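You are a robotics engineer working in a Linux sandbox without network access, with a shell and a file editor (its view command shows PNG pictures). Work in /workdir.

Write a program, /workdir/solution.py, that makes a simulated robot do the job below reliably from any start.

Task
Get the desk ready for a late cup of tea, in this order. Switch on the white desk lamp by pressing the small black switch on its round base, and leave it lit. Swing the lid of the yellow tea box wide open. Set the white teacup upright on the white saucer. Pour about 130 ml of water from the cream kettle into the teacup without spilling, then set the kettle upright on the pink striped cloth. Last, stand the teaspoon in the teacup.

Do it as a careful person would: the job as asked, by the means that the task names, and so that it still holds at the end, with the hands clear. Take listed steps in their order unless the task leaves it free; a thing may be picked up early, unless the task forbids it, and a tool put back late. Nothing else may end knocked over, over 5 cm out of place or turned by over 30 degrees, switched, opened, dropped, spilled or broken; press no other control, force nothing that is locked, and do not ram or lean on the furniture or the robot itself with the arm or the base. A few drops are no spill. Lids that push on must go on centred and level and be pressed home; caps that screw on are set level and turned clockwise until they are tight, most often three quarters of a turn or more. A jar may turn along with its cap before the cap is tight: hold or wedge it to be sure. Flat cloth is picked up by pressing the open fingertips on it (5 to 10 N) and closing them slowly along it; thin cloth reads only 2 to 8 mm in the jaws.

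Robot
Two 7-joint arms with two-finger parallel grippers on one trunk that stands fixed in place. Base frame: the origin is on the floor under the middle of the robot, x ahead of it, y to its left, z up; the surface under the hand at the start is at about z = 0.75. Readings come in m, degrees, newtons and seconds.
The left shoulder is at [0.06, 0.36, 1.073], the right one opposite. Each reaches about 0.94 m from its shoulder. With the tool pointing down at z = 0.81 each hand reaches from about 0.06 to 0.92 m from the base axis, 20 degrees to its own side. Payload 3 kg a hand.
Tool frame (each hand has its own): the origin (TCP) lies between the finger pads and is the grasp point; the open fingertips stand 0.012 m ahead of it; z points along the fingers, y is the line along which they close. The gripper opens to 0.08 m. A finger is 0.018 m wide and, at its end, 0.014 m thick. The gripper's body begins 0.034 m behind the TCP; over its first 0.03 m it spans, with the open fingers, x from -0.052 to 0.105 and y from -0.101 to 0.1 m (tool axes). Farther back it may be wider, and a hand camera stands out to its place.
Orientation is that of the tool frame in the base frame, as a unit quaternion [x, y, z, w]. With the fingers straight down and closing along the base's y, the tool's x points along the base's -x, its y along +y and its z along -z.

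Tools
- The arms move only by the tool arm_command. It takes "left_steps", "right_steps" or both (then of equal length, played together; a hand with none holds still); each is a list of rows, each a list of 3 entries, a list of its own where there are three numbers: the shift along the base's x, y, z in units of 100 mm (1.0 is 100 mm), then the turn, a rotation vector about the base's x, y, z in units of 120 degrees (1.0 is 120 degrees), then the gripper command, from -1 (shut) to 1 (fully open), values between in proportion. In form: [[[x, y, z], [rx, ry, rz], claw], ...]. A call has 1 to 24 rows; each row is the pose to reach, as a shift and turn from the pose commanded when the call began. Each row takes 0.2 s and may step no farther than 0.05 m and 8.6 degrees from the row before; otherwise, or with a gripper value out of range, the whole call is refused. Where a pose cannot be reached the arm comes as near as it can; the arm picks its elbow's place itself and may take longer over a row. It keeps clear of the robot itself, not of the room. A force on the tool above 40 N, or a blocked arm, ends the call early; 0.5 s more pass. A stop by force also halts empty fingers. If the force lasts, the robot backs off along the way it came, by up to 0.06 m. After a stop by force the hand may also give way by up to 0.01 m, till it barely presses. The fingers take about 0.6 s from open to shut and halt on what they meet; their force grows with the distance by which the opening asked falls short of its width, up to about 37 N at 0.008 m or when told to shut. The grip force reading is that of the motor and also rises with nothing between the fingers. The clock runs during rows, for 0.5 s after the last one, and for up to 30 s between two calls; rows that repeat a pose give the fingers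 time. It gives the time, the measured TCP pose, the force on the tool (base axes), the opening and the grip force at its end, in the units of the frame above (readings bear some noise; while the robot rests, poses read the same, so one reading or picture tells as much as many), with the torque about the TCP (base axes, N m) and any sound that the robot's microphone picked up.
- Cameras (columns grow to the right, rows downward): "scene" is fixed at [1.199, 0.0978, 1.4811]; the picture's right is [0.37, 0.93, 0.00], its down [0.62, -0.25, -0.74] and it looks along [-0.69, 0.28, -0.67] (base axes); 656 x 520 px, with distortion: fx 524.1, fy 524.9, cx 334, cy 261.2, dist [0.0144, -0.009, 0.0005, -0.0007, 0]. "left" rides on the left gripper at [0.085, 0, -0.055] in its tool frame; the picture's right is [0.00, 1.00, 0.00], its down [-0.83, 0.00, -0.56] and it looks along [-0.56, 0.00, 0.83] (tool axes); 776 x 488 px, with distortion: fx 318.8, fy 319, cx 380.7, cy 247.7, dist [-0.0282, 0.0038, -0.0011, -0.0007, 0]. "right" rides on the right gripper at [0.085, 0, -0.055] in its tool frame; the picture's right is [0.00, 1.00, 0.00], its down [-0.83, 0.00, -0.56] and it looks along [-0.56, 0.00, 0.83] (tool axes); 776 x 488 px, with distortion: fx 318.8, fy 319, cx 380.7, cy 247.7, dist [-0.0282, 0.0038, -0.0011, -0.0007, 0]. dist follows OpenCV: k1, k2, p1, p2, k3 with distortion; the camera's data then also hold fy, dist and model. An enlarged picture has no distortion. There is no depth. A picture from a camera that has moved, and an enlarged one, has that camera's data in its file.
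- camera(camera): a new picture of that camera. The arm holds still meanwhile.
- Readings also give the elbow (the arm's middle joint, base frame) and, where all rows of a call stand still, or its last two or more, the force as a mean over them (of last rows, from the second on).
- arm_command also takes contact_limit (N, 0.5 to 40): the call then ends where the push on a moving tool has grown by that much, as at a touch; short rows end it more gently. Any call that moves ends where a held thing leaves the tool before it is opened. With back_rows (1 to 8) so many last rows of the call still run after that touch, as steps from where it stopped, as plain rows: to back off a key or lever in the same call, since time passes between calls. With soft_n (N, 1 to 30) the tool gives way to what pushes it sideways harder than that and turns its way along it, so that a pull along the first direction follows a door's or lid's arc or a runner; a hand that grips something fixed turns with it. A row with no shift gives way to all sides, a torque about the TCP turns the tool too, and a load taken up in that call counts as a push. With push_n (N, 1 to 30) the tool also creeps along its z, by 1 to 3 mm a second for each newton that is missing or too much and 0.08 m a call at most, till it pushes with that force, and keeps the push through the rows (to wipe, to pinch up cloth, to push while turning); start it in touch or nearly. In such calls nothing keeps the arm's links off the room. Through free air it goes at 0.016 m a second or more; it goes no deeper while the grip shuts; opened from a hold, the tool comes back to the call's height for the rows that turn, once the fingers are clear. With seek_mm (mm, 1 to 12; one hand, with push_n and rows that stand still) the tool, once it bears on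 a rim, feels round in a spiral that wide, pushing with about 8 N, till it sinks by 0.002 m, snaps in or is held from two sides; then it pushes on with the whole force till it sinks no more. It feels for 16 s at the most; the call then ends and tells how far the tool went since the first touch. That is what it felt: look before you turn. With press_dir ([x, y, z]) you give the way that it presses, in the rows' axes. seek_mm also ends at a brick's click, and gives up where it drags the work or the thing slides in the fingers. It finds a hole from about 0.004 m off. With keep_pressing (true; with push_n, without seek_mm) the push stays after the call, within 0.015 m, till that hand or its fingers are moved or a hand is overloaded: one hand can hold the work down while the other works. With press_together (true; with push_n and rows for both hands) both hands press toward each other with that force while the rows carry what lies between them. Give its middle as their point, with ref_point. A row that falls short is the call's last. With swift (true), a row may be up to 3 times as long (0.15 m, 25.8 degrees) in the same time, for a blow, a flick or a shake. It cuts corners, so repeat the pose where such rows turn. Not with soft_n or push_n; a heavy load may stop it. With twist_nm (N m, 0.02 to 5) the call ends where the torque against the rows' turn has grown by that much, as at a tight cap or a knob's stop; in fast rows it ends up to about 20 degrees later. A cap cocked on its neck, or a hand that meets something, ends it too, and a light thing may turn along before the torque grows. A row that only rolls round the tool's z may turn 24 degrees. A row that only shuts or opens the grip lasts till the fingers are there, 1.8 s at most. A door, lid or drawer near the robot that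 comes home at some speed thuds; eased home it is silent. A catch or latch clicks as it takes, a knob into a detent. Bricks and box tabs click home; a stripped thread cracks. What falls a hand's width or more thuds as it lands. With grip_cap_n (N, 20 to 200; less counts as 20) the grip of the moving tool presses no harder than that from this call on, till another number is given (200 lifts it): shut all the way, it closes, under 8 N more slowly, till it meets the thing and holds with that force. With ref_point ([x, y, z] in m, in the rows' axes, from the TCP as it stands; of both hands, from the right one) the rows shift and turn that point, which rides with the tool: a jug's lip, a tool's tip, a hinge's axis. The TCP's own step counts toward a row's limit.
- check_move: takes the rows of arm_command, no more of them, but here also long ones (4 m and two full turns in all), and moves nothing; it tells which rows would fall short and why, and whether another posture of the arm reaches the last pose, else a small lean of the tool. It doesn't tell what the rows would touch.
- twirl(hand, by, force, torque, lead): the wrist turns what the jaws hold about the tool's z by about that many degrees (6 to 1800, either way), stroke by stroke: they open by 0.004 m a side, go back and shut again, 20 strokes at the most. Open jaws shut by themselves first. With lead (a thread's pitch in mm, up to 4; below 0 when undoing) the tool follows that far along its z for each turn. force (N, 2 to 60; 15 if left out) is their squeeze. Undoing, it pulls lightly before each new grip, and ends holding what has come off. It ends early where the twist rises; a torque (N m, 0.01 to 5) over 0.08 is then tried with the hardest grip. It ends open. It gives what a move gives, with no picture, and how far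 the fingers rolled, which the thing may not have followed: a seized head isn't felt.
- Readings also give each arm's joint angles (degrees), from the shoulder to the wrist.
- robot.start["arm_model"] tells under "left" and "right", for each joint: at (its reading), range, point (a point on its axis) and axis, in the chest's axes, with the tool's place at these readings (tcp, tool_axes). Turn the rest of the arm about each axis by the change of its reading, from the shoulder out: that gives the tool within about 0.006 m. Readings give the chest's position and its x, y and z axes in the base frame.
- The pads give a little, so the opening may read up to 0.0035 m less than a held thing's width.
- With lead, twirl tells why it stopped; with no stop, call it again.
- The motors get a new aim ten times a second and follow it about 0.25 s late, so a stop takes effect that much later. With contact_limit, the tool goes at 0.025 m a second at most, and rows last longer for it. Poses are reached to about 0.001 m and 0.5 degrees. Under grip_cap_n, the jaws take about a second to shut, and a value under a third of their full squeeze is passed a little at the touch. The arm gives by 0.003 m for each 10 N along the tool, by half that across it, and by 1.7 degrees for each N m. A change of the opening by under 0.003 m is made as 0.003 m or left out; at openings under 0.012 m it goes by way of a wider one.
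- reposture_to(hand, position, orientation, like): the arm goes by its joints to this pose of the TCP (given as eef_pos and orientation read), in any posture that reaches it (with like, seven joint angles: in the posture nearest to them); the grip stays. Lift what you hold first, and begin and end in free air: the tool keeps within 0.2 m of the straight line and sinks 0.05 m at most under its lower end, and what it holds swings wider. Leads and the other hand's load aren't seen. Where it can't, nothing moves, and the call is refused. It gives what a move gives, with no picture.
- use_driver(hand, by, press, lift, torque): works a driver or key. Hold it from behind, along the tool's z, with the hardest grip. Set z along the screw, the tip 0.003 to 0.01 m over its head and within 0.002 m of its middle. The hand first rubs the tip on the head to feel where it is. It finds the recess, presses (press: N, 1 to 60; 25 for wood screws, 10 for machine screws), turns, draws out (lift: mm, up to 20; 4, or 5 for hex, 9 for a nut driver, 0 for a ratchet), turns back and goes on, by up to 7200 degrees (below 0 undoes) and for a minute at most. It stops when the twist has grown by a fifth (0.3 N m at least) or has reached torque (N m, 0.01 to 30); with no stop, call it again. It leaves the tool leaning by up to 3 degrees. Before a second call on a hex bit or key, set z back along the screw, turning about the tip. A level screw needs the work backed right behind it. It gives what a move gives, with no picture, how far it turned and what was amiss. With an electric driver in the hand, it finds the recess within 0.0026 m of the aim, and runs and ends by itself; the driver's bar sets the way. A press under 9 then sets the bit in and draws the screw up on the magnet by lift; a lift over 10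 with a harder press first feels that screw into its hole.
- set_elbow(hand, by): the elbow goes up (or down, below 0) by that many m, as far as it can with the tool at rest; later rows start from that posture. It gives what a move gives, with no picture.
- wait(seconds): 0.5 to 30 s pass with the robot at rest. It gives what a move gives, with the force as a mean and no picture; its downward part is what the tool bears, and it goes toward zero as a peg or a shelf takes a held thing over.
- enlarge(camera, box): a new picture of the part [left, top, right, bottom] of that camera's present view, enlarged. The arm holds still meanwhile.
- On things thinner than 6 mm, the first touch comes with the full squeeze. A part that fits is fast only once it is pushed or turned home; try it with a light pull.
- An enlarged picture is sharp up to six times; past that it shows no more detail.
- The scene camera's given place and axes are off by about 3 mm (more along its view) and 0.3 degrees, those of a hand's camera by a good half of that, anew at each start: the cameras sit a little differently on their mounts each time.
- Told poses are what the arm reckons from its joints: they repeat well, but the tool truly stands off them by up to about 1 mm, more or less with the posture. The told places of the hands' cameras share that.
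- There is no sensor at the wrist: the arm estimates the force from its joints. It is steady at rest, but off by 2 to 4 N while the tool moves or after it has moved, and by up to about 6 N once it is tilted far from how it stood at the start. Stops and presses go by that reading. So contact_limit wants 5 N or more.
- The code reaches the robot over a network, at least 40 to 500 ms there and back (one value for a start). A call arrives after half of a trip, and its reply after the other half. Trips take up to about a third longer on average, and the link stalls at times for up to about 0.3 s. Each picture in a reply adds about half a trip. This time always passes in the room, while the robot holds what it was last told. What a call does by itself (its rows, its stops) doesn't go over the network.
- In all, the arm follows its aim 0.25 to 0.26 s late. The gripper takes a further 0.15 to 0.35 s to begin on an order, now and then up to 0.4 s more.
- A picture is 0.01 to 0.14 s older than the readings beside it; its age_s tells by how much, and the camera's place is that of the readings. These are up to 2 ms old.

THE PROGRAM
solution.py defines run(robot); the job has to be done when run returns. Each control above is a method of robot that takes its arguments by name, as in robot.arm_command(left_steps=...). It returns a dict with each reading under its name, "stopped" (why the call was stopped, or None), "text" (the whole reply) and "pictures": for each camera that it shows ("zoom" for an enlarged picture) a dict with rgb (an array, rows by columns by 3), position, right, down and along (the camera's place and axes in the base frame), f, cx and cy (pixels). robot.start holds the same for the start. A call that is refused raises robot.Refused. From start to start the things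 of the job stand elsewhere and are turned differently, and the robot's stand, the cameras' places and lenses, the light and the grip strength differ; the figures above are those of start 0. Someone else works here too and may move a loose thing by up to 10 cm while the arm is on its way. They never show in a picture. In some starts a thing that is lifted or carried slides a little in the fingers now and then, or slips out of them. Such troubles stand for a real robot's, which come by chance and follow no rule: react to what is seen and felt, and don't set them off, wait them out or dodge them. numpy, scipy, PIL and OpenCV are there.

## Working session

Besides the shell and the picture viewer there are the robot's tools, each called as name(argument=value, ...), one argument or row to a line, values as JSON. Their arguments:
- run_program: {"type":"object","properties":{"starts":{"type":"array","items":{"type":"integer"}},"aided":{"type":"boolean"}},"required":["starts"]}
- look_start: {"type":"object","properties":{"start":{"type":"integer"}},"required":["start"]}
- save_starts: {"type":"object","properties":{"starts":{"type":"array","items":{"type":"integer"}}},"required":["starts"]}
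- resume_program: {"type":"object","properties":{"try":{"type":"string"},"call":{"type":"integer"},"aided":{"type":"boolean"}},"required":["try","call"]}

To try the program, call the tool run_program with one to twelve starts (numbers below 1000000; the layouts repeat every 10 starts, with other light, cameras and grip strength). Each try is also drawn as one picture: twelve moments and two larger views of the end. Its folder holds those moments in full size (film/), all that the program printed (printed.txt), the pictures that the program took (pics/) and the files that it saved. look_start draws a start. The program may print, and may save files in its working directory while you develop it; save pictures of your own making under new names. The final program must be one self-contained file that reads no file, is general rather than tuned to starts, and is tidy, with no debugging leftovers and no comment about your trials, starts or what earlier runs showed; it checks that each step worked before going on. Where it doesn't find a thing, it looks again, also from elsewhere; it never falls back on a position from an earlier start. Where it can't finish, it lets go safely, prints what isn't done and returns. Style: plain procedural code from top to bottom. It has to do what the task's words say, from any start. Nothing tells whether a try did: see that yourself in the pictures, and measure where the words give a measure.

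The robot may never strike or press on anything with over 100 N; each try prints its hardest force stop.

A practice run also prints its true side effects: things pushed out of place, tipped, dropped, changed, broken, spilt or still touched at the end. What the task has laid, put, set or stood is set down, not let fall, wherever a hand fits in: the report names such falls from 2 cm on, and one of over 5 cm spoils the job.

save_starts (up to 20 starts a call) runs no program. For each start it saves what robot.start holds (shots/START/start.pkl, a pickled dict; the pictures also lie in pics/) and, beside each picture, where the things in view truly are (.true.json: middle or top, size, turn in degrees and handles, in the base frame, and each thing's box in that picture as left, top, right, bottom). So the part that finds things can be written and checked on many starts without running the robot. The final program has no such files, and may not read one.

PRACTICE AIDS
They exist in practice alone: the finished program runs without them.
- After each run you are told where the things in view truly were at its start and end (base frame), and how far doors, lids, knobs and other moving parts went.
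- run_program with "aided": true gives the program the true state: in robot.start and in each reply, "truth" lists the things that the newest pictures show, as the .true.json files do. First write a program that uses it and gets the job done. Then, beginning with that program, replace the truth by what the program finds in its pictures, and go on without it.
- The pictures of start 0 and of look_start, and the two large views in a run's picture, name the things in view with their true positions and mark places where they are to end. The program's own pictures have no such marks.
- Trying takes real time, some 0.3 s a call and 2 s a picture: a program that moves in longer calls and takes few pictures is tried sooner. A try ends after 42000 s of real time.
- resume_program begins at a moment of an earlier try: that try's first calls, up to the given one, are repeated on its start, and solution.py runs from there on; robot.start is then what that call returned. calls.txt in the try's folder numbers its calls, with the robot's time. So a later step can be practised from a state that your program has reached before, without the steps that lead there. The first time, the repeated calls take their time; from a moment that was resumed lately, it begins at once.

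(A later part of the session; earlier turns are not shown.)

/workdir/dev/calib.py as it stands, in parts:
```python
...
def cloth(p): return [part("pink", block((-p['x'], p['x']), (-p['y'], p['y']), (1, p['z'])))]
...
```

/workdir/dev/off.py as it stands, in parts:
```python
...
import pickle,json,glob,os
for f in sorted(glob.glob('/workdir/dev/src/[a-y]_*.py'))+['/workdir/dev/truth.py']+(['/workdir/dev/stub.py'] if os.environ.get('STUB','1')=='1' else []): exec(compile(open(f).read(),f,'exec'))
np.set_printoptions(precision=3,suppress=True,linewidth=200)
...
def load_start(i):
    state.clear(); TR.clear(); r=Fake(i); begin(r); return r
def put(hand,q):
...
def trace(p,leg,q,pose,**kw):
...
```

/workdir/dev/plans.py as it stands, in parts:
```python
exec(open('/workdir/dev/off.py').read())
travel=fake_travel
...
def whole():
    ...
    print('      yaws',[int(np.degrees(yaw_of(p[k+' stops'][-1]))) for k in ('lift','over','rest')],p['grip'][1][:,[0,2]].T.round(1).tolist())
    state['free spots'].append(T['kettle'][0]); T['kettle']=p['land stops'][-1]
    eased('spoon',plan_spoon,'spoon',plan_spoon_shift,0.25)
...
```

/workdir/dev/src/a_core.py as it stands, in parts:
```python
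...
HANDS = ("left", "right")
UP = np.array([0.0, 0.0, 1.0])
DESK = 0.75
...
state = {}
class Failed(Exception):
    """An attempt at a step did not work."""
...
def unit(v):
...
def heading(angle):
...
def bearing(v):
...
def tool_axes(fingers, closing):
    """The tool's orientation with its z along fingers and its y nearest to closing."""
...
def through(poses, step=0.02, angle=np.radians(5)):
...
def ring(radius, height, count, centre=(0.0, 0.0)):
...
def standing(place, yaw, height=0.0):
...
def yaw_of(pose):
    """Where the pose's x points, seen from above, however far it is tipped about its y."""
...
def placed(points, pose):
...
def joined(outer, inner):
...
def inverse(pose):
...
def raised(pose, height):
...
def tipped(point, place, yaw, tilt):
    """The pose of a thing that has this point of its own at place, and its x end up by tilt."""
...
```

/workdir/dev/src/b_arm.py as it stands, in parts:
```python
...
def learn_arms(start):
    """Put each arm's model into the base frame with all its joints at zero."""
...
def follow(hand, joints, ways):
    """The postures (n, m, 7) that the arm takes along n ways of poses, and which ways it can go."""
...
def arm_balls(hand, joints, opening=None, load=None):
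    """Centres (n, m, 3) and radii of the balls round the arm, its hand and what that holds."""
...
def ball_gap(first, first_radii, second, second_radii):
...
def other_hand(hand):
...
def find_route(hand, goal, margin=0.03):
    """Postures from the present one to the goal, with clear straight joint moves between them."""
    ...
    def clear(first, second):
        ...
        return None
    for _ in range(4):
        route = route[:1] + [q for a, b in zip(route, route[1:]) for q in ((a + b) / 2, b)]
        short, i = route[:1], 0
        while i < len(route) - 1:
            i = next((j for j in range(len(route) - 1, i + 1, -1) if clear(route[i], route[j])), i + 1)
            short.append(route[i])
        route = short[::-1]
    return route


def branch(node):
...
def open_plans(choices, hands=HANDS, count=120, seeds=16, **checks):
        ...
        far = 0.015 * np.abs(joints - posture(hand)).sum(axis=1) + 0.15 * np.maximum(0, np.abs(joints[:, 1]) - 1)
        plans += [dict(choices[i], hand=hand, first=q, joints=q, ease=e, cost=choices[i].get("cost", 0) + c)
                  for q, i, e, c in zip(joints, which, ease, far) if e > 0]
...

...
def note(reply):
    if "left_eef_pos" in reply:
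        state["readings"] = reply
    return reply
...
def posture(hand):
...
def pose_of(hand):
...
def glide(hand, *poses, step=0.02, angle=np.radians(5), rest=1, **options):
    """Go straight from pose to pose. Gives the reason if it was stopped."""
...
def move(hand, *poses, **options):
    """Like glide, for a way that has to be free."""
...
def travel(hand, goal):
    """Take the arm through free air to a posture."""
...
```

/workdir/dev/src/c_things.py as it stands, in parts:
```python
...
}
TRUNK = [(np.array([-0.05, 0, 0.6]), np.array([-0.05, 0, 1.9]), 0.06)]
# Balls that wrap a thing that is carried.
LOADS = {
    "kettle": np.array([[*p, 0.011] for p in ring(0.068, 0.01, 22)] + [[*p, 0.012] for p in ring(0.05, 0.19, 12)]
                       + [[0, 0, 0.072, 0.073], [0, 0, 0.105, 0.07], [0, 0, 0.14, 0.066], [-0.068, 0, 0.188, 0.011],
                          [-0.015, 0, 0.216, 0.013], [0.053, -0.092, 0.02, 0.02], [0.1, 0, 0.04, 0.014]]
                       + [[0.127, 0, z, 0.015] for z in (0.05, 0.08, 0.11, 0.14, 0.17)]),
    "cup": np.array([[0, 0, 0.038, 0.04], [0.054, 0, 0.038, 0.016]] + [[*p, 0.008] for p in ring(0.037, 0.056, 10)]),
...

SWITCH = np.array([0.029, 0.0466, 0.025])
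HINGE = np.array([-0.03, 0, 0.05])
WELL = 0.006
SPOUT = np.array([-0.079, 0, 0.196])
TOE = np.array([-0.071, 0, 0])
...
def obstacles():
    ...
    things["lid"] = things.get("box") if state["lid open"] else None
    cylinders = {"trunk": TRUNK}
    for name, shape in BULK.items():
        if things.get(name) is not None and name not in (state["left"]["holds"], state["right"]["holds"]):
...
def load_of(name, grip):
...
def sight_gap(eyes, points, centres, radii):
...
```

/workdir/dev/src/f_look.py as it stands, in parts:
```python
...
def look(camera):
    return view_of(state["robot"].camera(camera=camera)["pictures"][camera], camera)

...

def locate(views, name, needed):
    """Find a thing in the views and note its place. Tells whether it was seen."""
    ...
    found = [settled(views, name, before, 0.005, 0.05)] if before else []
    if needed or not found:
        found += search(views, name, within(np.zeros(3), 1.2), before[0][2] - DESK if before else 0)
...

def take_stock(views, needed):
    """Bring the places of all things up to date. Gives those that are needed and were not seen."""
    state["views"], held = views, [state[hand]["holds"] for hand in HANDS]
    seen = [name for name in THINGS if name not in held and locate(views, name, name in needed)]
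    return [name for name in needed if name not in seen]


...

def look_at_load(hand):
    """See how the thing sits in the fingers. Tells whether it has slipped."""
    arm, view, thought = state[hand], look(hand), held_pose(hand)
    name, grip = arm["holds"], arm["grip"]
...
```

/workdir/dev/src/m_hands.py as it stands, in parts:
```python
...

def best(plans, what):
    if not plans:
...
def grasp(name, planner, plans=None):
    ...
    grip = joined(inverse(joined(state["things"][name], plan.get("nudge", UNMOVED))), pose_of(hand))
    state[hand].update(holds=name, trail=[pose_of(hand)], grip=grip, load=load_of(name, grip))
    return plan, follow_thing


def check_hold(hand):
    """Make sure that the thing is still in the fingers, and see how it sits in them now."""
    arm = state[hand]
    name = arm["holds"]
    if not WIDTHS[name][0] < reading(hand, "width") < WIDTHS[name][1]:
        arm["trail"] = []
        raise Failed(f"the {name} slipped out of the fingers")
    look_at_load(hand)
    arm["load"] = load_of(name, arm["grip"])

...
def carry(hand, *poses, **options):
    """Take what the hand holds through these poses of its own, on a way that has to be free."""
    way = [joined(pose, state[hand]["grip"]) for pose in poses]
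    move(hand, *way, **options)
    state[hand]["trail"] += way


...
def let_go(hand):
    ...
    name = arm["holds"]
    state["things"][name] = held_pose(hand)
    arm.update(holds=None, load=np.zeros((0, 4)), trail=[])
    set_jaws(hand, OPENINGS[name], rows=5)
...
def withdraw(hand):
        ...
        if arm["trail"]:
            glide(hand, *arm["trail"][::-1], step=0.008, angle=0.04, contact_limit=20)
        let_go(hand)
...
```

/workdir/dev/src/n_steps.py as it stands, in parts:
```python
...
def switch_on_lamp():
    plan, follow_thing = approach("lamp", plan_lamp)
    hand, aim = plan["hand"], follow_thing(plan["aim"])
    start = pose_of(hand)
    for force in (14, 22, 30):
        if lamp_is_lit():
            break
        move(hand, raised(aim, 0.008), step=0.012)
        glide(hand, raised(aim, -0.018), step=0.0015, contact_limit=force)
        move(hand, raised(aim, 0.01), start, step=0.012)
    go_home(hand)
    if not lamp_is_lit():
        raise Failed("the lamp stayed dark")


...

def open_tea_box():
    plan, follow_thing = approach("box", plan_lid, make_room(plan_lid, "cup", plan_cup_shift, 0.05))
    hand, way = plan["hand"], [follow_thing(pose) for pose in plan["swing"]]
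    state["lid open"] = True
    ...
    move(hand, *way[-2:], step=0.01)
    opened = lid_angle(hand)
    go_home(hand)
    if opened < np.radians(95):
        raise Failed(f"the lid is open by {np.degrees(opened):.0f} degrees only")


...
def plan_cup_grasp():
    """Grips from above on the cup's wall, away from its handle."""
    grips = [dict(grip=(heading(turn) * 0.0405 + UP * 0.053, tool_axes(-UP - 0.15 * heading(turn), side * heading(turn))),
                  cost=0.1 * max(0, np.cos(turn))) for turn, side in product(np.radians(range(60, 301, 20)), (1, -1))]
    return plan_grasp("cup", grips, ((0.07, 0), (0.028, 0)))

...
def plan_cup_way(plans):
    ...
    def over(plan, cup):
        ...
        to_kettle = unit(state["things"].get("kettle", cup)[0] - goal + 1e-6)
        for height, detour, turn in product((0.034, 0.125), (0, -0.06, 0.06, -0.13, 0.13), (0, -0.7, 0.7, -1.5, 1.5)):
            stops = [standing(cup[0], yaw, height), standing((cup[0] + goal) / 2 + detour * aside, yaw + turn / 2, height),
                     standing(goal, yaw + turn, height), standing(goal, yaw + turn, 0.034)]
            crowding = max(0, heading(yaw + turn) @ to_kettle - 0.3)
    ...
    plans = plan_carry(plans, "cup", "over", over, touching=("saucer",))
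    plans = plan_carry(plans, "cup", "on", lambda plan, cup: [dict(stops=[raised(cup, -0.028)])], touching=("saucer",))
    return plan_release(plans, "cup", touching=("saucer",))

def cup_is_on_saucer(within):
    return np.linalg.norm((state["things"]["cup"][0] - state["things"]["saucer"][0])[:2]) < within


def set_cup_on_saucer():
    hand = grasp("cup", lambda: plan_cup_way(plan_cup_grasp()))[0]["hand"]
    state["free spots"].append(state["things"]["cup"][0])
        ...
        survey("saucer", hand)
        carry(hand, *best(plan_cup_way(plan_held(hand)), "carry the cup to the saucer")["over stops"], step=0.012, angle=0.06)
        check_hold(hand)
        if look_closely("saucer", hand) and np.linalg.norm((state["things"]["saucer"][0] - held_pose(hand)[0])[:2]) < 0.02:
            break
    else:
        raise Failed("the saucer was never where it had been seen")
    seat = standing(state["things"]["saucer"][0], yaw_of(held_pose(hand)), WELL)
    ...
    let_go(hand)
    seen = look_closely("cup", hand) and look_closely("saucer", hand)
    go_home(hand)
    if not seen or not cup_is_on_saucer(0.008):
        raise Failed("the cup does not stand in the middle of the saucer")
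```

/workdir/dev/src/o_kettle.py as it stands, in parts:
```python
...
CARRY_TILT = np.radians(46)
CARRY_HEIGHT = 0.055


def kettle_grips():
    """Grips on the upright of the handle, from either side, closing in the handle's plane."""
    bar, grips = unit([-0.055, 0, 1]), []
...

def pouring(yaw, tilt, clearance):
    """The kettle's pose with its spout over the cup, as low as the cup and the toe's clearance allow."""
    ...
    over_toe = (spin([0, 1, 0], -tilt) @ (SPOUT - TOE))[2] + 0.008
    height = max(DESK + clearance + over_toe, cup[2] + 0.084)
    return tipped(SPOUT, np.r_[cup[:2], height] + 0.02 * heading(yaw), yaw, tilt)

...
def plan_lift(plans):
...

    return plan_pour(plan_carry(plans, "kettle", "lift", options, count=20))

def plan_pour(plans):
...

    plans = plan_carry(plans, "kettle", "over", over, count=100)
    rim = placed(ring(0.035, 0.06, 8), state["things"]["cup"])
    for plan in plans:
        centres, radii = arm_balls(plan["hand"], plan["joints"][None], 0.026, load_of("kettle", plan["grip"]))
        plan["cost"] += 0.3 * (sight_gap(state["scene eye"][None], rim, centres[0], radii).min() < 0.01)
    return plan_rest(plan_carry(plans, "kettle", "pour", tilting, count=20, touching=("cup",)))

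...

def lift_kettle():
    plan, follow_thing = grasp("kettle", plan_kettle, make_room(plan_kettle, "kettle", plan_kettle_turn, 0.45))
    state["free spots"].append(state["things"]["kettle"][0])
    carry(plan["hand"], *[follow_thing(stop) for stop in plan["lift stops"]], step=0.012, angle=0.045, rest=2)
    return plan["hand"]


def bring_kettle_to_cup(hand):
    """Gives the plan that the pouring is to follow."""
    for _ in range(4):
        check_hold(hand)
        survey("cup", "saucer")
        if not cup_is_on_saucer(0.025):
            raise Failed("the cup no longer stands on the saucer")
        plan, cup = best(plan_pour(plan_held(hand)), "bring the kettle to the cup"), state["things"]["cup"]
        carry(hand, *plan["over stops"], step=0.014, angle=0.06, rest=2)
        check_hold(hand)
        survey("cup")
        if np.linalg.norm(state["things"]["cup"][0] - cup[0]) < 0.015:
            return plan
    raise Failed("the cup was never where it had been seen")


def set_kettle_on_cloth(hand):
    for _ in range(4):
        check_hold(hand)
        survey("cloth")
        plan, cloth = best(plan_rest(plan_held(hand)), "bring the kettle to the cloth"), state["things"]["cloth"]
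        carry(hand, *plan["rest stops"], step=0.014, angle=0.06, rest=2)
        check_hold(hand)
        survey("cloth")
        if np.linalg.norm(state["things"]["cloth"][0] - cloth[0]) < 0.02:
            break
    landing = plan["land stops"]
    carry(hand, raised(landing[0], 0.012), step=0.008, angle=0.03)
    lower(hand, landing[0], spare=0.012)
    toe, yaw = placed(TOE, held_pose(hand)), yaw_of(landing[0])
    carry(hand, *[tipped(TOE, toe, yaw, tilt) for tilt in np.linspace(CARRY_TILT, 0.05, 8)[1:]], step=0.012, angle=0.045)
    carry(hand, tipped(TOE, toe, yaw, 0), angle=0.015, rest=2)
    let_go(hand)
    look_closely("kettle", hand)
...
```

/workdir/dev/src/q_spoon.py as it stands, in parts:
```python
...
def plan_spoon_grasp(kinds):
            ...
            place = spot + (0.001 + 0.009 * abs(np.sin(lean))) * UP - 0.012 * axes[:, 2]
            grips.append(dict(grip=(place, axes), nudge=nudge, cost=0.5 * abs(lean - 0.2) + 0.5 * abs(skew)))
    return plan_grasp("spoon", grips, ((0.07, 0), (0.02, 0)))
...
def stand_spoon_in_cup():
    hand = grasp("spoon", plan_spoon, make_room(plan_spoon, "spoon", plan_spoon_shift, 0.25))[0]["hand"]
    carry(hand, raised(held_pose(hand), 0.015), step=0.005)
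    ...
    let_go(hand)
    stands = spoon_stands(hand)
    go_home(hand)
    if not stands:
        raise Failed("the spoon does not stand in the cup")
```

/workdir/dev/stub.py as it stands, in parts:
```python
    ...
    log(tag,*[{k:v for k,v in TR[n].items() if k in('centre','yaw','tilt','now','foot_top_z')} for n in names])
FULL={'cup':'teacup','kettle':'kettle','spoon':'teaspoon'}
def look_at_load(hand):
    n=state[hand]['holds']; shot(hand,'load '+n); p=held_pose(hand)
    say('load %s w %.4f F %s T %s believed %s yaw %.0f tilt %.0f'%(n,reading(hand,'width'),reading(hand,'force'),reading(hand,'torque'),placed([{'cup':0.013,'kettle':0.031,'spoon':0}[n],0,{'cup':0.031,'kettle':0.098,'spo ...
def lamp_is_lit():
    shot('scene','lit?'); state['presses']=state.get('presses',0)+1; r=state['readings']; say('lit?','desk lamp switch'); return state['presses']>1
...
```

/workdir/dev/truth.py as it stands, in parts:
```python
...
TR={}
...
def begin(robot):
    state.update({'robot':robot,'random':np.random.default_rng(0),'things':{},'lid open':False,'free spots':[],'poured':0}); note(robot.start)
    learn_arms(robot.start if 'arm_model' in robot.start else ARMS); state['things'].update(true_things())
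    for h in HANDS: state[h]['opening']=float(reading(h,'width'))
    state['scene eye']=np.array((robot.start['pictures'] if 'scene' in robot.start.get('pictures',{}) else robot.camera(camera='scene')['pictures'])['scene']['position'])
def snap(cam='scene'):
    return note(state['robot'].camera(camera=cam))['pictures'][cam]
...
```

```bash
cd /workdir
cat > dev/src/p_pour.py <<'X'


# ---------------------------------------------------------------- pouring

WATER = 130
# The inside of the cup: heights over its foot, and radii.
INSIDE = np.array([(4, 16), (7, 22), (10, 26.5), (20, 33.2), (30, 37), (45, 39.2), (62, 40.5)]) / 1000
HEIGHTS = np.arange(0.004, 0.06, 0.0005)


def millilitres(level):
    heights = np.linspace(INSIDE[0, 0], level, 60)
    return 1e6 * np.pi * np.mean(np.interp(heights, *INSIDE.T) ** 2) * (level - heights[0])


def far_wall(eye, cup):
    """Points, by height and direction, on the cup's inside across from the eye, and which of them show over the rim."""
    across = np.array([heading(bearing(cup - eye) + turn) for turn in np.linspace(-1.2, 1.2, 30)])
    wall = cup + HEIGHTS[:, None, None] * UP + np.interp(HEIGHTS, *INSIDE.T)[:, None, None] * across
    rays = eye - wall
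    at_rim = wall + rays * ((cup[2] + INSIDE[-1, 0] - wall[..., 2]) / rays[..., 2])[..., None]
    return wall, within(cup, 0.039)(at_rim) | (HEIGHTS > 0.05)[:, None]


def post_watcher(hand, plan):
    """Give the free hand's camera a view into the cup, past the pouring kettle. Gives the camera that is to watch."""
    free, cup = other_hand(hand), state["things"]["cup"][0]
    track = follow(hand, posture(hand)[None], [[pose_of(hand), *plan["pour"][:5]]])[0][0, ::-3]
    centres, radii = arm_balls(hand, track)
    centres, radii, is_load = centres.reshape(-1, 3), np.tile(radii, len(track)), np.tile(np.arange(len(radii))[::-1] < len(LOADS["kettle"]), len(track))
    arm, kettles = np.column_stack([centres, radii])[~is_load], [(SHAPES["kettle"], stop) for stop in plan["pour stops"][3:5]]

    def cost(eye):
        wall = far_wall(eye, cup)[0][45:100:9].reshape(-1, 3)
        hidden = 1 - unhidden(eye, wall, arm, kettles, but=("cup", "kettle")).mean()
        return 2 * hidden + np.linalg.norm(eye - cup) + abs(unit(eye - cup)[2] - 0.7)

    eyes = [cup + distance * (np.cos(rise) * heading(turn) + np.sin(rise) * UP)
            for distance, rise, turn in product((0.35, 0.47, 0.6), np.radians([42, 55]), np.radians(range(0, 360, 20)))]
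    eyes = sorted([eye for eye in eyes if np.linalg.norm(eye - state[free]["points"][0]) < 0.85], key=cost)[:40]
    for post in lookouts(free, eyes, cup + 0.04 * UP, cost):
        own_centres, own_radii = arm_balls(free, post["first"][None])
        if ball_gap(own_centres[0], own_radii, centres, radii) > 0.03 and find_route(free, post["first"]):
            travel(free, post["first"])
            return free
    return "scene"


def watch_cup(camera, box, cup):
    """Where an enlarged picture shows the cup, and how much water. The wall looks bluer below the water line."""
    view = view_of(state["robot"].enlarge(camera=camera, box=box)["pictures"]["zoom"], camera)
    for shift in (0.001, 0.004, 0.008, 0.012):
        sighting = settled([view], "cup", cup, shift, 0.03)
        if sighting["match"] > 0.5:
            break
    else:
        raise Failed("the cup is not to be seen under the spout")
    cup = sighting["poses"][0]
    wall, shown = far_wall(view["eye"], cup[0])
    shown &= in_sight(view, wall.reshape(-1, 3), but=("cup",)).reshape(shown.shape)
    warm = cv2.remap(view["tones"], pixels(view, wall).astype(np.float32), None, cv2.INTER_LINEAR) @ [0, 1, -1]
    shown = shown[6:] & shown[:-6]
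    steps = (np.clip(warm[6:] - warm[:-6], -0.15, 0.15) * shown).sum(axis=1) / np.maximum(shown.sum(axis=1), 8)
    if steps.max() < 0.035:
        return cup, 0.0
    weights = np.maximum(steps - 0.4 * steps.max(), 0) * (np.abs(np.arange(len(steps)) - steps.argmax()) < 12)
    return cup, millilitres(np.average(HEIGHTS[3:-3], weights=weights))


def tip_kettle(hand, axes, clearance, rest=0):
    """Turn the tool to these axes, and keep the spout over the cup however the kettle now sits in the fingers."""
    kettle = joined((np.zeros(3), axes), inverse(state[hand]["grip"]))
    wanted = pouring(yaw_of(kettle), np.arctan2(kettle[1][2, 0], kettle[1][2, 2]), clearance)
    move(hand, (placed(SPOUT, wanted) - placed(SPOUT, kettle), axes), step=0.025, angle=0.11, rest=rest)


def pour(hand, plan, camera):
    """Tip the kettle little by little while the camera watches the water rise, then top up if need be."""
    yaw, clearance, grip, cup = yaw_of(plan["over stops"][-1]), plan["clearance"], state[hand]["grip"], state["things"]["cup"]
    corners = pixels(look(camera), placed(np.vstack([ring(0.06, height, 12) for height in (0, 0.08)]), cup))
    box = [int(side) for side in (*np.maximum(corners.min(axis=0), 0), *corners.max(axis=0))]
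    cup, amount = watch_cup(camera, box, cup)

    def tip(degrees, rest=0):
        tip_kettle(hand, pouring(yaw, np.radians(degrees), clearance)[1] @ grip[1], clearance, rest)

    tilt = 50.0
    for _ in range(3):
        if amount > WATER - 12:
            break
        times, amounts = [], []
        try:
            while True:
                tip(tilt)
                times.append(state["readings"]["clock"])
                cup, seen = watch_cup(camera, box, cup)
                amount = seen or amount
                amounts.append(amount)
                period = np.median(np.diff(times)) if len(times) > 1 else 2
                flow = max(0, np.polyfit(np.subtract(times, times[0])[-3:], amounts[-3:], 1)[0]) if len(times) > 2 else 0
                lacking = WATER - amount - flow * 0.7 * period
                if lacking < 2 + flow * period / 2:
                    break
                if len(times) % 4 == 2 and lacking > 40:
                    check_hold(hand)
                if not amount:
                    tilt += np.interp(tilt, [58, 66], [3, 1])
                elif seen:
                    tilt += np.clip(0.13 * (np.clip(lacking / 4, 4.5, 12) - flow), 0, 1)
                if tilt > 92 or len(times) > 70:
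                    raise Failed("too little water comes out of the kettle")
        finally:
            tip(max(tilt - 12, 46), rest=6)
        cup, seen = watch_cup(camera, box, cup)
        amount = seen or amount
    state["poured"] = amount
    if amount < WATER - 20:
        raise Failed(f"the cup holds {amount:.0f} ml only")
X
python3 - <<'X'
import re
def sub(p,pairs):
    s=open(p).read()
    for a,b in pairs:
        assert s.count(a)==1,(p,a,s.count(a)); s=s.replace(a,b)
    open(p,'w').write(s)
sub('dev/src/f_look.py',[('''def take_stock(views, needed):
    """Bring the places of all things up to date. Gives those that are needed and were not seen."""
    state["views"], held = views, [state[hand]["holds"] for hand in HANDS]
    seen = [name for name in THINGS if name not in held and locate(views, name, name in needed)]
    return [name for name in needed if name not in seen]
''','''def take_stock(views):
    """Bring the places of the things up to date. The lamp is left alone, since it looks quite different once lit."""
    state["views"] = views
    for name in THINGS:
        if name not in (state["left"]["holds"], state["right"]["holds"]) and not (name == "lamp" and name in state["things"]):
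            locate(views, name, thorough=False)
'''),("def locate(views, name, needed):","def locate(views, name, thorough):"),("    if needed or not found:","    if thorough or not found:")])
sub('dev/src/c_things.py',[('''TRUNK = [''','''# Where the tall things may be as long as they have not been seen.
UNSEEN = {"kettle": (np.array([0.55, 0, DESK]), np.array([0.55, 0, DESK + 0.23]), 0.8),
          "lamp": (np.array([1.0, 0, DESK]), np.array([1.0, 0, DESK + 0.46]), 0.5)}
TRUNK = ['''),('''    cylinders = {"trunk": TRUNK}
''','''    cylinders = {"trunk": TRUNK, **{name: [space] for name, space in UNSEEN.items() if name not in things}}
'''),('0.0466, 0.025]','0.0466, 0.023]')])
sub('dev/src/b_arm.py',[('''        plans += [dict(choices[i]''','''        far += state["doubt"] * state["random"].uniform(size=len(choices))[which]
        plans += [dict(choices[i]''')])
sub('dev/src/m_hands.py',[('''def best(plans, what):''','''def seek(name):
    """Look for a thing from other places with a free hand, first where it was seen last. Tells whether it was found."""
    spots = [np.array([x, y, DESK]) for x, y in ((0.5, -0.25), (0.5, 0.15), (0.75, -0.1), (0.4, -0.55), (0.35, -0.05), (0.6, 0.4))]
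    spots = [state["things"][name][0]] * 2 + spots[:2] if name in state["things"] else spots
    used = []
    for spot in spots:
        eyes = [spot + point for point in np.vstack([ring(0.1, 0.42, 6), ring(0.27, 0.36, 10)])]
        balls = np.vstack([np.zeros((1, 4))] + [np.column_stack([centres[0], radii]) for centres, radii in
                                                (arm_balls(hand, posture(hand)[None]) for hand in HANDS if state[hand]["holds"])])

        def cost(eye):
            return 1 - unhidden(eye, spot + ring(0.05, 0.02, 8), balls, but=(name,)).mean() + sum(within(eye, 0.2)(old) for old in used)

        plans = [plan for hand in HANDS if not state[hand]["holds"] for plan in lookouts(hand, eyes, spot, cost)[:1]]
        for plan in sorted(plans, key=worth)[-1:]:
            travel(plan["hand"], plan["first"])
            view = look(plan["hand"])
            go_home(plan["hand"])
            used.append(view["eye"])
            if locate([view], name, thorough=True):
                return True
    return False


def survey(*needed):
    """Look round with all cameras. What is needed is searched for all over the desk, if need be from elsewhere."""
    take_stock([look(camera) for camera in ("scene", *HANDS)])
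    find(*needed)


def find(*names):
    for name in names:
        if not locate(state["views"], name, thorough=True) and not seek(name) and name not in state["things"]:
            raise Failed(f"the {name} is nowhere to be seen")


def best(plans, what):'''),
('''    state[hand].update(holds=name, trail=[pose_of(hand)], grip=grip, load=load_of(name, grip))
''','''    state[hand].update(holds=name, grip=grip, load=load_of(name, grip))
    state[hand]["trail"] = [held_pose(hand)]
'''),
('''    """Make sure that the thing is still in the fingers, and see how it sits in them now."""''','''    """Make sure that the thing is still in the fingers. Tells whether it sits in them as before."""'''),
('''    look_at_load(hand)
    arm["load"] = load_of(name, arm["grip"])
''','''    return name not in SLIPS or not look_at_load(hand)
'''),
('''    way = [joined(pose, state[hand]["grip"]) for pose in poses]
    move(hand, *way, **options)
    state[hand]["trail"] += way
''','''    move(hand, *[joined(pose, state[hand]["grip"]) for pose in poses], **options)
    state[hand]["trail"] += poses


def carry_watchfully(hand, stops, **options):
    """Carry in stages, with a check of the hold after each. Tells whether it got through without a slip."""
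    way = through([held_pose(hand), *stops], 0.02, 0.12)
    for stage in np.array_split(np.arange(len(way)), (len(way) + 4) // 5):
        carry(hand, *way[stage[0]:stage[-1] + 1], **options)
        if not check_hold(hand):
            return False
    return True
'''),
('''    state["things"][name] = held_pose(hand)
    arm.update''','''    keep(name, held_pose(hand))
    arm.update'''),
('''            glide(hand, *arm["trail"][::-1], step''','''            glide(hand, *[joined(pose, arm["grip"]) for pose in arm["trail"][::-1]], step'''),
])
sub('dev/src/n_steps.py',[('''    plan, follow_thing = approach("lamp", plan_lamp)
    hand, aim = plan["hand"], follow_thing(plan["aim"])
    start = pose_of(hand)
    for force in (14, 22, 30):
        if lamp_is_lit():
            break
        move(hand, raised(aim, 0.008), step=0.012)
        glide(hand, raised(aim, -0.018), step=0.0015, contact_limit=force)
        move(hand, raised(aim, 0.01), start, step=0.012)
    go_home(hand)
    if not lamp_is_lit():
        raise Failed("the lamp stayed dark")
''','''    find("lamp")
    if "darkness" not in state:
        note_darkness()
    plan, follow_thing = approach("lamp", plan_lamp)
    hand, aim = plan["hand"], follow_thing(plan["aim"])
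    start = pose_of(hand)
    move(hand, raised(aim, 0.009), step=0.012)
    glide(hand, raised(aim, -0.018), step=0.0015, contact_limit=(14, 24, 32, 32)[state["attempt"]])
    move(hand, raised(aim, 0.012), start, step=0.012)
    go_home(hand)
'''),
('''def open_tea_box():
''','''def open_tea_box():
    find("box")
'''),
('''    opened = lid_angle(hand)
    go_home(hand)
    if opened < np.radians(95):
        raise Failed(f"the lid is open by {np.degrees(opened):.0f} degrees only")
''','''    state["lid angle"] = lid_angle(hand)
    go_home(hand)
'''),
('''heading(turn) * 0.0405 + UP * 0.053, tool_axes(-UP - 0.15 * heading(turn)''','''heading(turn) * 0.04 + UP * 0.044, tool_axes(-UP - 0.14 * heading(turn)'''),
('''((0.07, 0), (0.028, 0))''','''((0.078, 0), (0.037, 0))'''),
('''product((0.034, 0.125)''','''product((0.04, 0.125)'''),
('''standing(goal, yaw + turn, 0.034)]''','''standing(goal, yaw + turn, 0.04)]'''),
('''raised(cup, -0.028)''','''raised(cup, WELL - 0.04)'''),
('''def cup_is_on_saucer(within):
    return np.linalg.norm((state["things"]["cup"][0] - state["things"]["saucer"][0])[:2]) < within
''','''def stands_on(name, under, distance):
    things = state["things"]
    return name in things and under in things and within(things[under][0], distance)(things[name][0])
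'''),
('''    hand = grasp("cup", lambda''','''    find("cup", "saucer")
    hand = grasp("cup", lambda'''),
('''    for _ in range(4):
        check_hold(hand)
        survey("saucer", hand)
        carry(hand, *best(plan_cup_way(plan_held(hand)), "carry the cup to the saucer")["over stops"], step=0.012, angle=0.06)
        check_hold(hand)
        if look_closely("saucer", hand) and np.linalg.norm((state["things"]["saucer"][0] - held_pose(hand)[0])[:2]) < 0.02:
            break
''','''    check_hold(hand)
    for _ in range(6):
        survey("saucer")
        stops = best(plan_cup_way(plan_held(hand)), "carry the cup to the saucer")["over stops"]
        if (carry_watchfully(hand, stops, step=0.012, angle=0.06) and look_closely("saucer", hand)
                and within(stops[-1][0], 0.02)(state["things"]["saucer"][0])):
            break
'''),
('''        raise Failed("the saucer was never where it had been seen")''','''        raise Failed("the cup could not be brought over the saucer")'''),
('''    seen = look_closely("cup", hand) and look_closely("saucer", hand)
    go_home(hand)
    if not seen or not cup_is_on_saucer(0.008):
        raise Failed("the cup does not stand in the middle of the saucer")
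''','''    look_closely("saucer", hand)
    look_closely("cup", hand)
    go_home(hand)
'''),
])
s=open('dev/src/o_kettle.py').read(); a=s.index('def lift_kettle():')
s=s[:a]+'''def lift_kettle():
    plan, follow_thing = grasp("kettle", plan_kettle, make_room(plan_kettle, "kettle", plan_kettle_turn, 0.45))
    state["free spots"].append(state["things"]["kettle"][0])
    carry(plan["hand"], *[follow_thing(stop) for stop in plan["lift stops"]], step=0.012, angle=0.045, rest=2)
    check_hold(plan["hand"])
    return plan["hand"]


def bring_kettle(hand, name, planner, leg):
    """Carry the kettle to the cup or the cloth. Gives the plan by which it got there."""
    for _ in range(6):
        survey(name)
        plan, place = best(planner(plan_held(hand)), f"bring the kettle to the {name}"), state["things"][name][0]
        if carry_watchfully(hand, plan[leg + " stops"], step=0.014, angle=0.06, rest=2):
            survey()
            if within(place, 0.015)(state["things"][name][0]):
                return plan
    raise Failed(f"the kettle could not be brought to the {name}")


def fill_cup(hand):
    plan = bring_kettle(hand, "cup", plan_pour, "over")
    if not stands_on("cup", "saucer", 0.02):
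        raise Failed("the cup no longer stands on the saucer")
    camera, cup = post_watcher(hand, plan), state["things"]["cup"][0]
    if camera in HANDS and not (look_closely("cup", camera) and within(cup, 0.02)(state["things"]["cup"][0])):
        raise Failed("the cup is not where it was seen")
    pour(hand, plan, camera)
    carry(hand, *plan["pour stops"][-2:], step=0.01, angle=0.05)
    go_home(other_hand(hand))
    check_hold(hand)


def set_kettle_on_cloth(hand):
    landing = bring_kettle(hand, "cloth", plan_rest, "rest")["land stops"]
    carry(hand, raised(landing[0], 0.012), step=0.008, angle=0.03)
    lower(hand, landing[0], spare=0.012)
    toe, yaw = placed(TOE, held_pose(hand)), yaw_of(landing[0])
    carry(hand, *[tipped(TOE, toe, yaw, tilt) for tilt in np.linspace(CARRY_TILT, 0.05, 8)[1:]], step=0.012, angle=0.045)
    carry(hand, tipped(TOE, toe, yaw, 0), angle=0.015, rest=2)
    let_go(hand)
    look_closely("kettle", hand)
    go_home(hand)


def pour_and_rest():
    find("kettle", *(() if state["poured"] else ("cup", "cloth")))
    hand = lift_kettle()
    if not state["poured"]:
        fill_cup(hand)
    set_kettle_on_cloth(hand)
'''
open('dev/src/o_kettle.py','w').write(s)
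sub('dev/src/o_kettle.py',[('''    return plan_pour(plan_carry(plans, "kettle", "lift", options, count=20))''','''    return (plan_rest if state["poured"] else plan_pour)(plan_carry(plans, "kettle", "lift", options, count=20))'''),
('''cup[2] + 0.084)
    return tipped(SPOUT, np.r_[cup[:2], height] + 0.02 * heading(yaw), yaw, tilt)''','''cup[2] + SPOUT_HEIGHT)
    return tipped(SPOUT, np.r_[cup[:2], height] + SPOUT_BACK * heading(yaw), yaw, tilt)'''),
('''CARRY_HEIGHT = 0.055
''','''CARRY_HEIGHT = 0.055
# The spout is held this high over the cup's foot and this far short of its middle.
SPOUT_HEIGHT = 0.071
SPOUT_BACK = 0.016
'''),
('''    plans = plan_carry(plans, "kettle", "over", over, count=100)
    rim = placed(ring(0.035, 0.06, 8), state["things"]["cup"])
    for plan in plans:
        centres, radii = arm_balls(plan["hand"], plan["joints"][None], 0.026, load_of("kettle", plan["grip"]))
        plan["cost"] += 0.3 * (sight_gap(state["scene eye"][None], rim, centres[0], radii).min() < 0.01)
''','''    plans = plan_carry(plans, "kettle", "over", over, count=100)
''')])
sub('dev/src/p_pour.py',[('''    state["poured"] = amount
    if amount < WATER - 20:
        raise Failed(f"the cup holds {amount:.0f} ml only")
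''','''    if amount < WATER - 20:
        raise Failed(f"the cup holds {amount:.0f} ml only")
    state["poured"] = amount
''')])
sub('dev/src/q_spoon.py',[("0.5 * abs(skew)","1.2 * abs(skew)"),('''    hand = grasp("spoon"''','''    find("spoon", "cup")
    hand = grasp("spoon"'''),
('''    for _ in range(4):
        check_hold(hand)
        survey("cup")
        cup = state["things"]["cup"]
        stops = best(plan_spoon_way(plan_held(hand)), "bring the spoon to the cup")["over stops"]
        carry(hand, *stops, step=0.015, angle=0.08)
        check_hold(hand)
        if look_closely("cup", hand) and np.linalg.norm(state["things"]["cup"][0] - cup[0]) < 0.015:
            break
''','''    check_hold(hand)
    for _ in range(4):
        survey("cup")
        stops, cup = best(plan_spoon_way(plan_held(hand)), "bring the spoon to the cup")["over stops"], state["things"]["cup"][0]
        carry_watchfully(hand, stops, step=0.015, angle=0.08)
        survey()
        if within(cup, 0.015)(state["things"]["cup"][0]):
            break
'''),
('''    stands = spoon_stands(hand)
    go_home(hand)
    if not stands:
        raise Failed("the spoon does not stand in the cup")
''','''    state["spoon stands"] = spoon_stands(hand)
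    go_home(hand)
''')])
X
cat > dev/src/z_main.py <<'X'


# ---------------------------------------------------------------- the job

# Each step: what it is to bring about, how that is checked, and how it is done.
STEPS = [
    ("switch on the lamp", lambda: "darkness" in state and lamp_is_lit(), switch_on_lamp),
    ("open the tea box", lambda: state["lid angle"] > np.radians(90), open_tea_box),
    ("set the cup on the saucer", lambda: stands_on("cup", "saucer", 0.02 if state["poured"] else 0.01), set_cup_on_saucer),
    ("pour the water", lambda: state["poured"], pour_and_rest),
    ("set the kettle on the cloth", lambda: stands_on("kettle", "cloth", 0.035), pour_and_rest),
    ("stand the spoon in the cup", lambda: state["spoon stands"], stand_spoon_in_cup)]
ATTEMPTS = 4


def begin(robot):
    """Learn the arms and cameras, take the hands out of the way and find the things."""
    state.update({"robot": robot, "random": np.random.default_rng(0), "doubt": 0, "things": {}, "exact": {},
                  "misses": {name: [] for name in THINGS}, "free spots": [], "lid open": False, "lid angle": 0, "poured": 0,
                  "spoon stands": False, "scene eye": np.array(robot.start["pictures"]["scene"]["position"])})
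    learn_arms(note(robot.start))
    for hand in HANDS:
        learn_mount(view_of(robot.start["pictures"][hand], hand))
    take_stock([view_of(picture, camera) for camera, picture in robot.start["pictures"].items()])
    clear_hands()
    state["things"].clear()
    survey()
    for name in THINGS:
        if name not in state["things"]:
            seek(name)


def clear_hands():
    """Put down what is held and take both hands out of the way, the free one first."""
    for hand in sorted(HANDS, key=lambda hand: bool(state[hand]["holds"])):
        try:
            withdraw(hand)
        except (Failed, state["robot"].Refused) as trouble:
            print(f"The {hand} hand could not be taken clear: {trouble}.")


def run(robot):
    begin(robot)
    attempts = {words: 0 for words, _, _ in STEPS}
    while True:
        undone = [(words, work) for words, is_done, work in STEPS if not is_done()]
        if not undone or attempts[undone[0][0]] == ATTEMPTS:
            break
        words, work = undone[0]
        state.update(attempt=attempts[words], doubt=0.15 * attempts[words])
        attempts[words] += 1
        try:
            work()
        except (Failed, robot.Refused) as trouble:
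            print(f"Trouble while trying to {words}: {trouble}.")
            clear_hands()
        survey()
    if undone:
        print("Not done: " + "; ".join(words for words, _ in undone) + ".")
    else:
        print(f"The desk is ready; the cup holds about {state['poured']:.0f} ml.")
X
```

```text
(no output)
```

```bash
cd /workdir; python3 - <<'X'
s=open('dev/truth.py').read()
s=s.replace("def begin(robot):","def begin_true(robot):").replace("'poured':0})","'poured':0,'doubt':0,'exact':{},'misses':{n:[] for n in THINGS},'views':[]})")
a=s.index("def snap(cam"); s=s[:a]
s=s.replace("robot.start if 'arm_model' in robot.start else ARMS","robot.start")
open('dev/truth.py','w').write(s)
s=open('dev/off.py').read()
s=s.replace("+(['/workdir/dev/stub.py'] if os.environ.get('STUB','1')=='1' else [])","").replace("begin(r)","begin_true(r)")
s+='''
FULL={'cup':'teacup','kettle':'kettle','spoon':'teaspoon'}
real_bare=desk_is_bare
def desk_is_bare(p): return real_bare(p) if state['views'] else True
'''
open('dev/off.py','w').write(s)
X
mv dev/stub.py dev/e20.py dev/old/
cat > dev/trace.py <<'X'
# ---- dev only: logging against the truth
import pickle,sys,os
T0=time.time(); DUMP=[]
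def log(*a):
    with open('log.txt','a') as f: print('[%.0f/%.0f]'%(state['readings']['clock'],time.time()-T0),*a,file=f)
FULL={'cup':'teacup','kettle':'kettle','spoon':'teaspoon'}
def snapshot(cam,tag):
    DUMP.append(dict(cam=cam,tag=tag,truth=dict(TR),lid=state['lid open'],things=dict(state['things']),
        arms={h:dict(q=posture(h),pose=pose_of(h),width=float(reading(h,'width')),holds=state[h]['holds'],grip=state[h].get('grip'),mount=state[h]['mount']) for h in HANDS}))
    pickle.dump(DUMP,open('dump.pkl','wb'))
def look(camera):
    r=note(state['robot'].camera(camera=camera)); f=sys._getframe(1)
    snapshot(camera,(f.f_back if f.f_code.co_name[0]=='<' else f).f_code.co_name+' '+str(f.f_locals.get('name','')))
    return view_of(r['pictures'][camera],camera)
def off(name):
    T=true_things()
    if name not in T or name not in state['things']: return np.zeros(3)
    p,t=state['things'][name],T[name]
    return np.r_[1000*(p[0]-t[0])[:2],np.degrees(wrap(yaw_of(p)-yaw_of(t)))*(name not in('saucer','cloth'))].round().astype(int)
def wrapped(name,after=None,before=None):
    f=globals()[name]
    def g(*a,**k):
        if before: before(*a,**k)
        r=f(*a,**k)
        if after: after(r,*a,**k)
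        return r
    globals()[name]=g
LAST={}
wrapped('likeliest',lambda r,name,s: LAST.update(r))
def _loc(r,views,name,thorough):
    e=off(name)
    if (thorough and not r) or np.hypot(*e[:2])>10 or abs(e[2])>20: log('   locate',name,'thorough' if thorough else '',r,e,'m %.2f s %.2f'%(LAST.get('match',0),LAST.get('seen',0)))
wrapped('locate',_loc)
wrapped('look_closely',lambda r,name,hand: log('  close',name,'' if r else 'MISS',off(name),'m %.2f s %.2f'%(LAST['match'],LAST['seen'])))
def _load(r,hand):
    n=state[hand]['holds']; p=held_pose(hand); t=TR.get(FULL[n])
    if t:
        e=np.r_[1000*(placed({'cup':[0.013,0,0.031],'kettle':[0.031,0,0.098],'spoon':[0,0,0.007]}[n],p)-t['centre']),np.degrees(np.arccos(p[1][2,2].clip(-1,1)))-t['tilt']].round().astype(int)
        if n!='spoon' and (not r or abs(e).max()>4): log('  load',n,'' if r else 'SLIPPED',e,'w %.4f'%reading(hand,'width'))
wrapped('check_hold',_load)
wrapped('seek',lambda r,name: log('  SEEK',name,r))
wrapped('best',lambda p,plans,what: log('  plan',what,p['hand'],'ease %.2f cost %.2f'%(p['ease'],p['cost']),*(['nudge %.0f'%np.degrees(yaw_of(p['nudge']))] if 'nudge' in p else []),*(['clear',p['clearance']] if 'clearance' in p else [])))
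wrapped('lid_angle',lambda r,hand: log('  lid %.0f'%np.degrees(r),TR.get('tea box lid',{}).get('now')))
wrapped('spoon_stands',lambda r,hand: log('  spoon stands',r,TR.get('teaspoon',{}).get('tilt')))
wrapped('post_watcher',lambda r,hand,plan: log('  watcher',r,*(['dist %.2f el %.0f'%(np.linalg.norm(d),np.degrees(np.arcsin(unit(d)[2]))) for d in [placed(CAMERA_PLACE,pose_of(r))-state['things']['cup'][0]]] if r in HANDS else [])))
wrapped('grasp',lambda r,name,*a: log('  grasped',name,'w %.4f'%reading(r[0]['hand'],'width')))
def _play(s,hand,poses,**o):
    extra=[l for l in state['readings']['text'].split('\n') if not l.startswith(('left_','right_','chest','clock','stops so','hardest')) and 'joints allow' not in l]
    if extra: log('     ',sys._getframe(3).f_code.co_name,[e[:46] for e in extra],'F',reading(hand,'force'),'off',(1000*(pose_of(hand)[0]-poses[-1][0])).round())
wrapped('play',_play)
_print=print
def print(*a,**k):
    if 'file' not in k: log('PRINT',*a)
    _print(*a,**k)
def _step(words,work):
    def g(): log(words.upper()); work()
    return g
STEPS=[(w,d,_step(w,f)) for w,d,f in STEPS]
X
cat > dev/dry.py <<'X'
def pour(hand,plan,camera):
    yaw,clearance,grip,cup=yaw_of(plan["over stops"][-1]),plan["clearance"],state[hand]["grip"],state["things"]["cup"]
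    corners = pixels(look(camera), placed(np.vstack([ring(0.06, height, 12) for height in (0, 0.08)]), cup))
    box = [int(side) for side in (*np.maximum(corners.min(axis=0), 0), *corners.max(axis=0))]
    for t in (50,55):
        tip_kettle(hand,pouring(yaw,np.radians(t),clearance)[1]@grip[1],clearance)
        c,a=watch_cup(camera,box,cup); log('  dry',a,(1000*(c[0]-true_things()['cup'][0])).round())
    state['poured']=130
X
cat > dev/exp.sh <<'X'
#!/bin/bash
# exp.sh extra.py.. : solution.py = sources + dev logging + extras
cd /workdir; cat dev/src/[a-z]_*.py dev/truth.py dev/trace.py "$@" > solution.py; python3 -m py_compile solution.py
X
bash dev/exp.sh dev/dry.py; python3 -m pyflakes solution.py 2>/dev/null | head; cat >> dev/plans.py <<'X'
X
python3 - <<'X'
s=open('/workdir/dev/plans.py').read()
s=s.replace('''    state['free spots'].append(T['kettle'][0]);''','''    h=p['hand']; way=[joined(T['kettle'],p['grip'])]+[w for leg in ('lift','over') for w in p[leg]]; put(h,p['first']); q=follow(h,p['first'][None],[[pose_of(h),*p['in'],*way[1:]]])[0][0,-1]
    put(h,q); state[h].update(holds='kettle',grip=p['grip'],load=load_of('kettle',p['grip']),opening=0); t=time.time(); c=post_watcher(h,p); o=other_hand(h); d=placed(CAMERA_PLACE,pose_of(o))-T['cup'][0]
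    print('      watcher',c,'dist %.2f el %.0f az %.0f %.1fs'%(np.linalg.norm(d),np.degrees(np.arcsin(unit(d)[2])),np.degrees(wrap(bearing(d)-yaw_of(p['over stops'][-1]))),time.time()-t))
    go_home(o); state[h].update(holds=None,load=np.zeros((0,4))); put(h,state[h]['home'])
    state['free spots'].append(T['kettle'][0]);''')
open('/workdir/dev/plans.py','w').write(s)
X
export OMP_NUM_THREADS=1; python3 dev/plans.py 0 1 2 3 4 > /tmp/p0.txt 2>&1 & python3 dev/plans.py 5 6 7 8 9 > /tmp/p1.txt 2>&1; wait; cat /tmp/p0.txt /tmp/p1.txt | grep -v 'yaws' | sed 's/\[[^]]*\]//; s/ route [0-9]//; s/n=[0-9]* //' | tr '\n' ' ' | sed 's/  */ /g; s/ \([0-9]\) lamp/\n\1 lamp/g'
```

```text
0 lamp left ease 0.83 cost 0.42 3.2s nudge 0 lid left ease 0.25 cost 0.64 0.3s nudge 0 cup left ease 1.00 cost 0.34 4.0s nudge 0 kettle left ease 1.00 cost 0.74 2.4s nudge 0 watcher right dist 0.60 el 42 az -81 2.6s spoon left ease 0.15 cost 0.51 0.8s nudge 0 shift left ease 0.72 cost 0.44 4.4s nudge 0 to 59.0 top 0.84 then spoon left ease 1.00 cost 0.46 3.7s nudge 0
1 lamp right ease 0.83 cost 0.44 4.5s nudge 0 lid left ease 1.00 cost 0.18 0.6s nudge 0 cup right ease 1.00 cost 0.29 5.0s nudge 0 kettle right ease 0.06 cost 0.31 2.3s nudge 0 shift left ease 1.00 cost 0.21 4.9s nudge 0 to 142.0 top 0.75 then kettle right ease 0.71 cost 0.29 4.6s nudge 0 watcher left dist 0.60 el 42 az -82 0.5s spoon right ease 0.88 cost 0.89 3.2s nudge -22
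2 lamp right ease 0.91 cost 0.55 2.9s nudge 0 lid left ease 0.90 cost 0.64 0.4s nudge 0 cup right ease 0.59 cost 0.32 4.6s nudge 0 kettle right ease 0.80 cost 0.41 4.4s nudge 0 watcher left dist 0.35 el 42 az -160 0.5s spoon right ease 1.00 cost 0.92 2.3s nudge -22
3 lamp right ease 0.83 cost 0.54 4.5s nudge 0 lid left ease 1.00 cost 0.17 0.5s nudge 0 cup right ease 0.67 cost 0.66 3.9s nudge 0 kettle right ease 0.80 cost 0.47 4.7s nudge 0 watcher left dist 0.35 el 42 az -140 0.6s spoon NONE 0.2s shift right ease 0.62 cost 0.60 47.7s nudge 0 to -149.0 top 0.84 then spoon right ease 1.00 cost 0.44 3.6s nudge 0
4 lamp right ease 0.91 cost 0.55 4.5s nudge 0 lid left ease 1.00 cost 0.16 0.6s nudge 0 cup right ease 1.00 cost 0.53 5.8s nudge 0 kettle right ease 0.97 cost 0.71 3.9s nudge 0 watcher left dist 0.60 el 42 az 29 21.7s spoon right ease 1.00 cost 1.33 2.7s nudge -42
5 lamp left ease 0.83 cost 0.43 4.8s nudge 0 lid left ease 1.00 cost 0.17 0.5s nudge 0 cup left ease 0.31 cost 0.61 3.3s nudge 0 kettle left ease 0.80 cost 0.77 3.0s nudge 0 watcher right dist 0.60 el 42 az 80 0.5s spoon left ease 0.71 cost 0.46 3.1s nudge 0
6 lamp right ease 0.91 cost 0.55 3.0s nudge 0 lid left ease 1.00 cost 0.50 0.5s nudge 0 cup right ease 0.45 cost 0.43 5.2s nudge 0 kettle right ease 0.80 cost 0.41 4.6s nudge 0 watcher left dist 0.35 el 42 az -160 0.5s spoon right ease 0.79 cost 0.45 2.9s nudge 0
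7 lamp right ease 0.91 cost 0.55 4.6s nudge 0 lid left ease 1.00 cost 0.16 0.6s nudge 0 cup right ease 1.00 cost 0.40 4.9s nudge 0 kettle NONE 0.2s shift left ease 1.00 cost 0.15 8.9s nudge 0 to 144.0 top 0.75 then kettle right ease 1.00 cost 0.30 5.6s nudge 0 watcher left dist 0.60 el 42 az -84 0.7s spoon right ease 0.75 cost 0.41 2.9s nudge 0
8 lamp right ease 0.91 cost 0.55 3.1s nudge 0 lid left ease 0.47 cost 0.64 0.5s nudge 0 cup right ease 0.99 cost 0.32 5.5s nudge 0 kettle right ease 1.00 cost 0.52 5.2s nudge 0 watcher left dist 0.60 el 42 az -80 8.4s spoon right ease 1.00 cost 0.39 2.3s nudge 0
9 lamp right ease 0.91 cost 0.55 2.9s nudge 0 lid left ease 1.00 cost 0.18 0.4s nudge 0 cup right ease 0.80 cost 0.37 5.7s nudge 0 kettle right ease 0.80 cost 0.41 4.7s nudge 0 watcher left dist 0.35 el 42 az -120 0.4s spoon right ease 0.01 cost 1.32 0.6s nudge -42 shift right ease 0.49 cost 0.97 1.5s nudge -22 to -5.0 top 0.84 then spoon left ease 0.97 cost 0.74 1.1s nudge 0 
```

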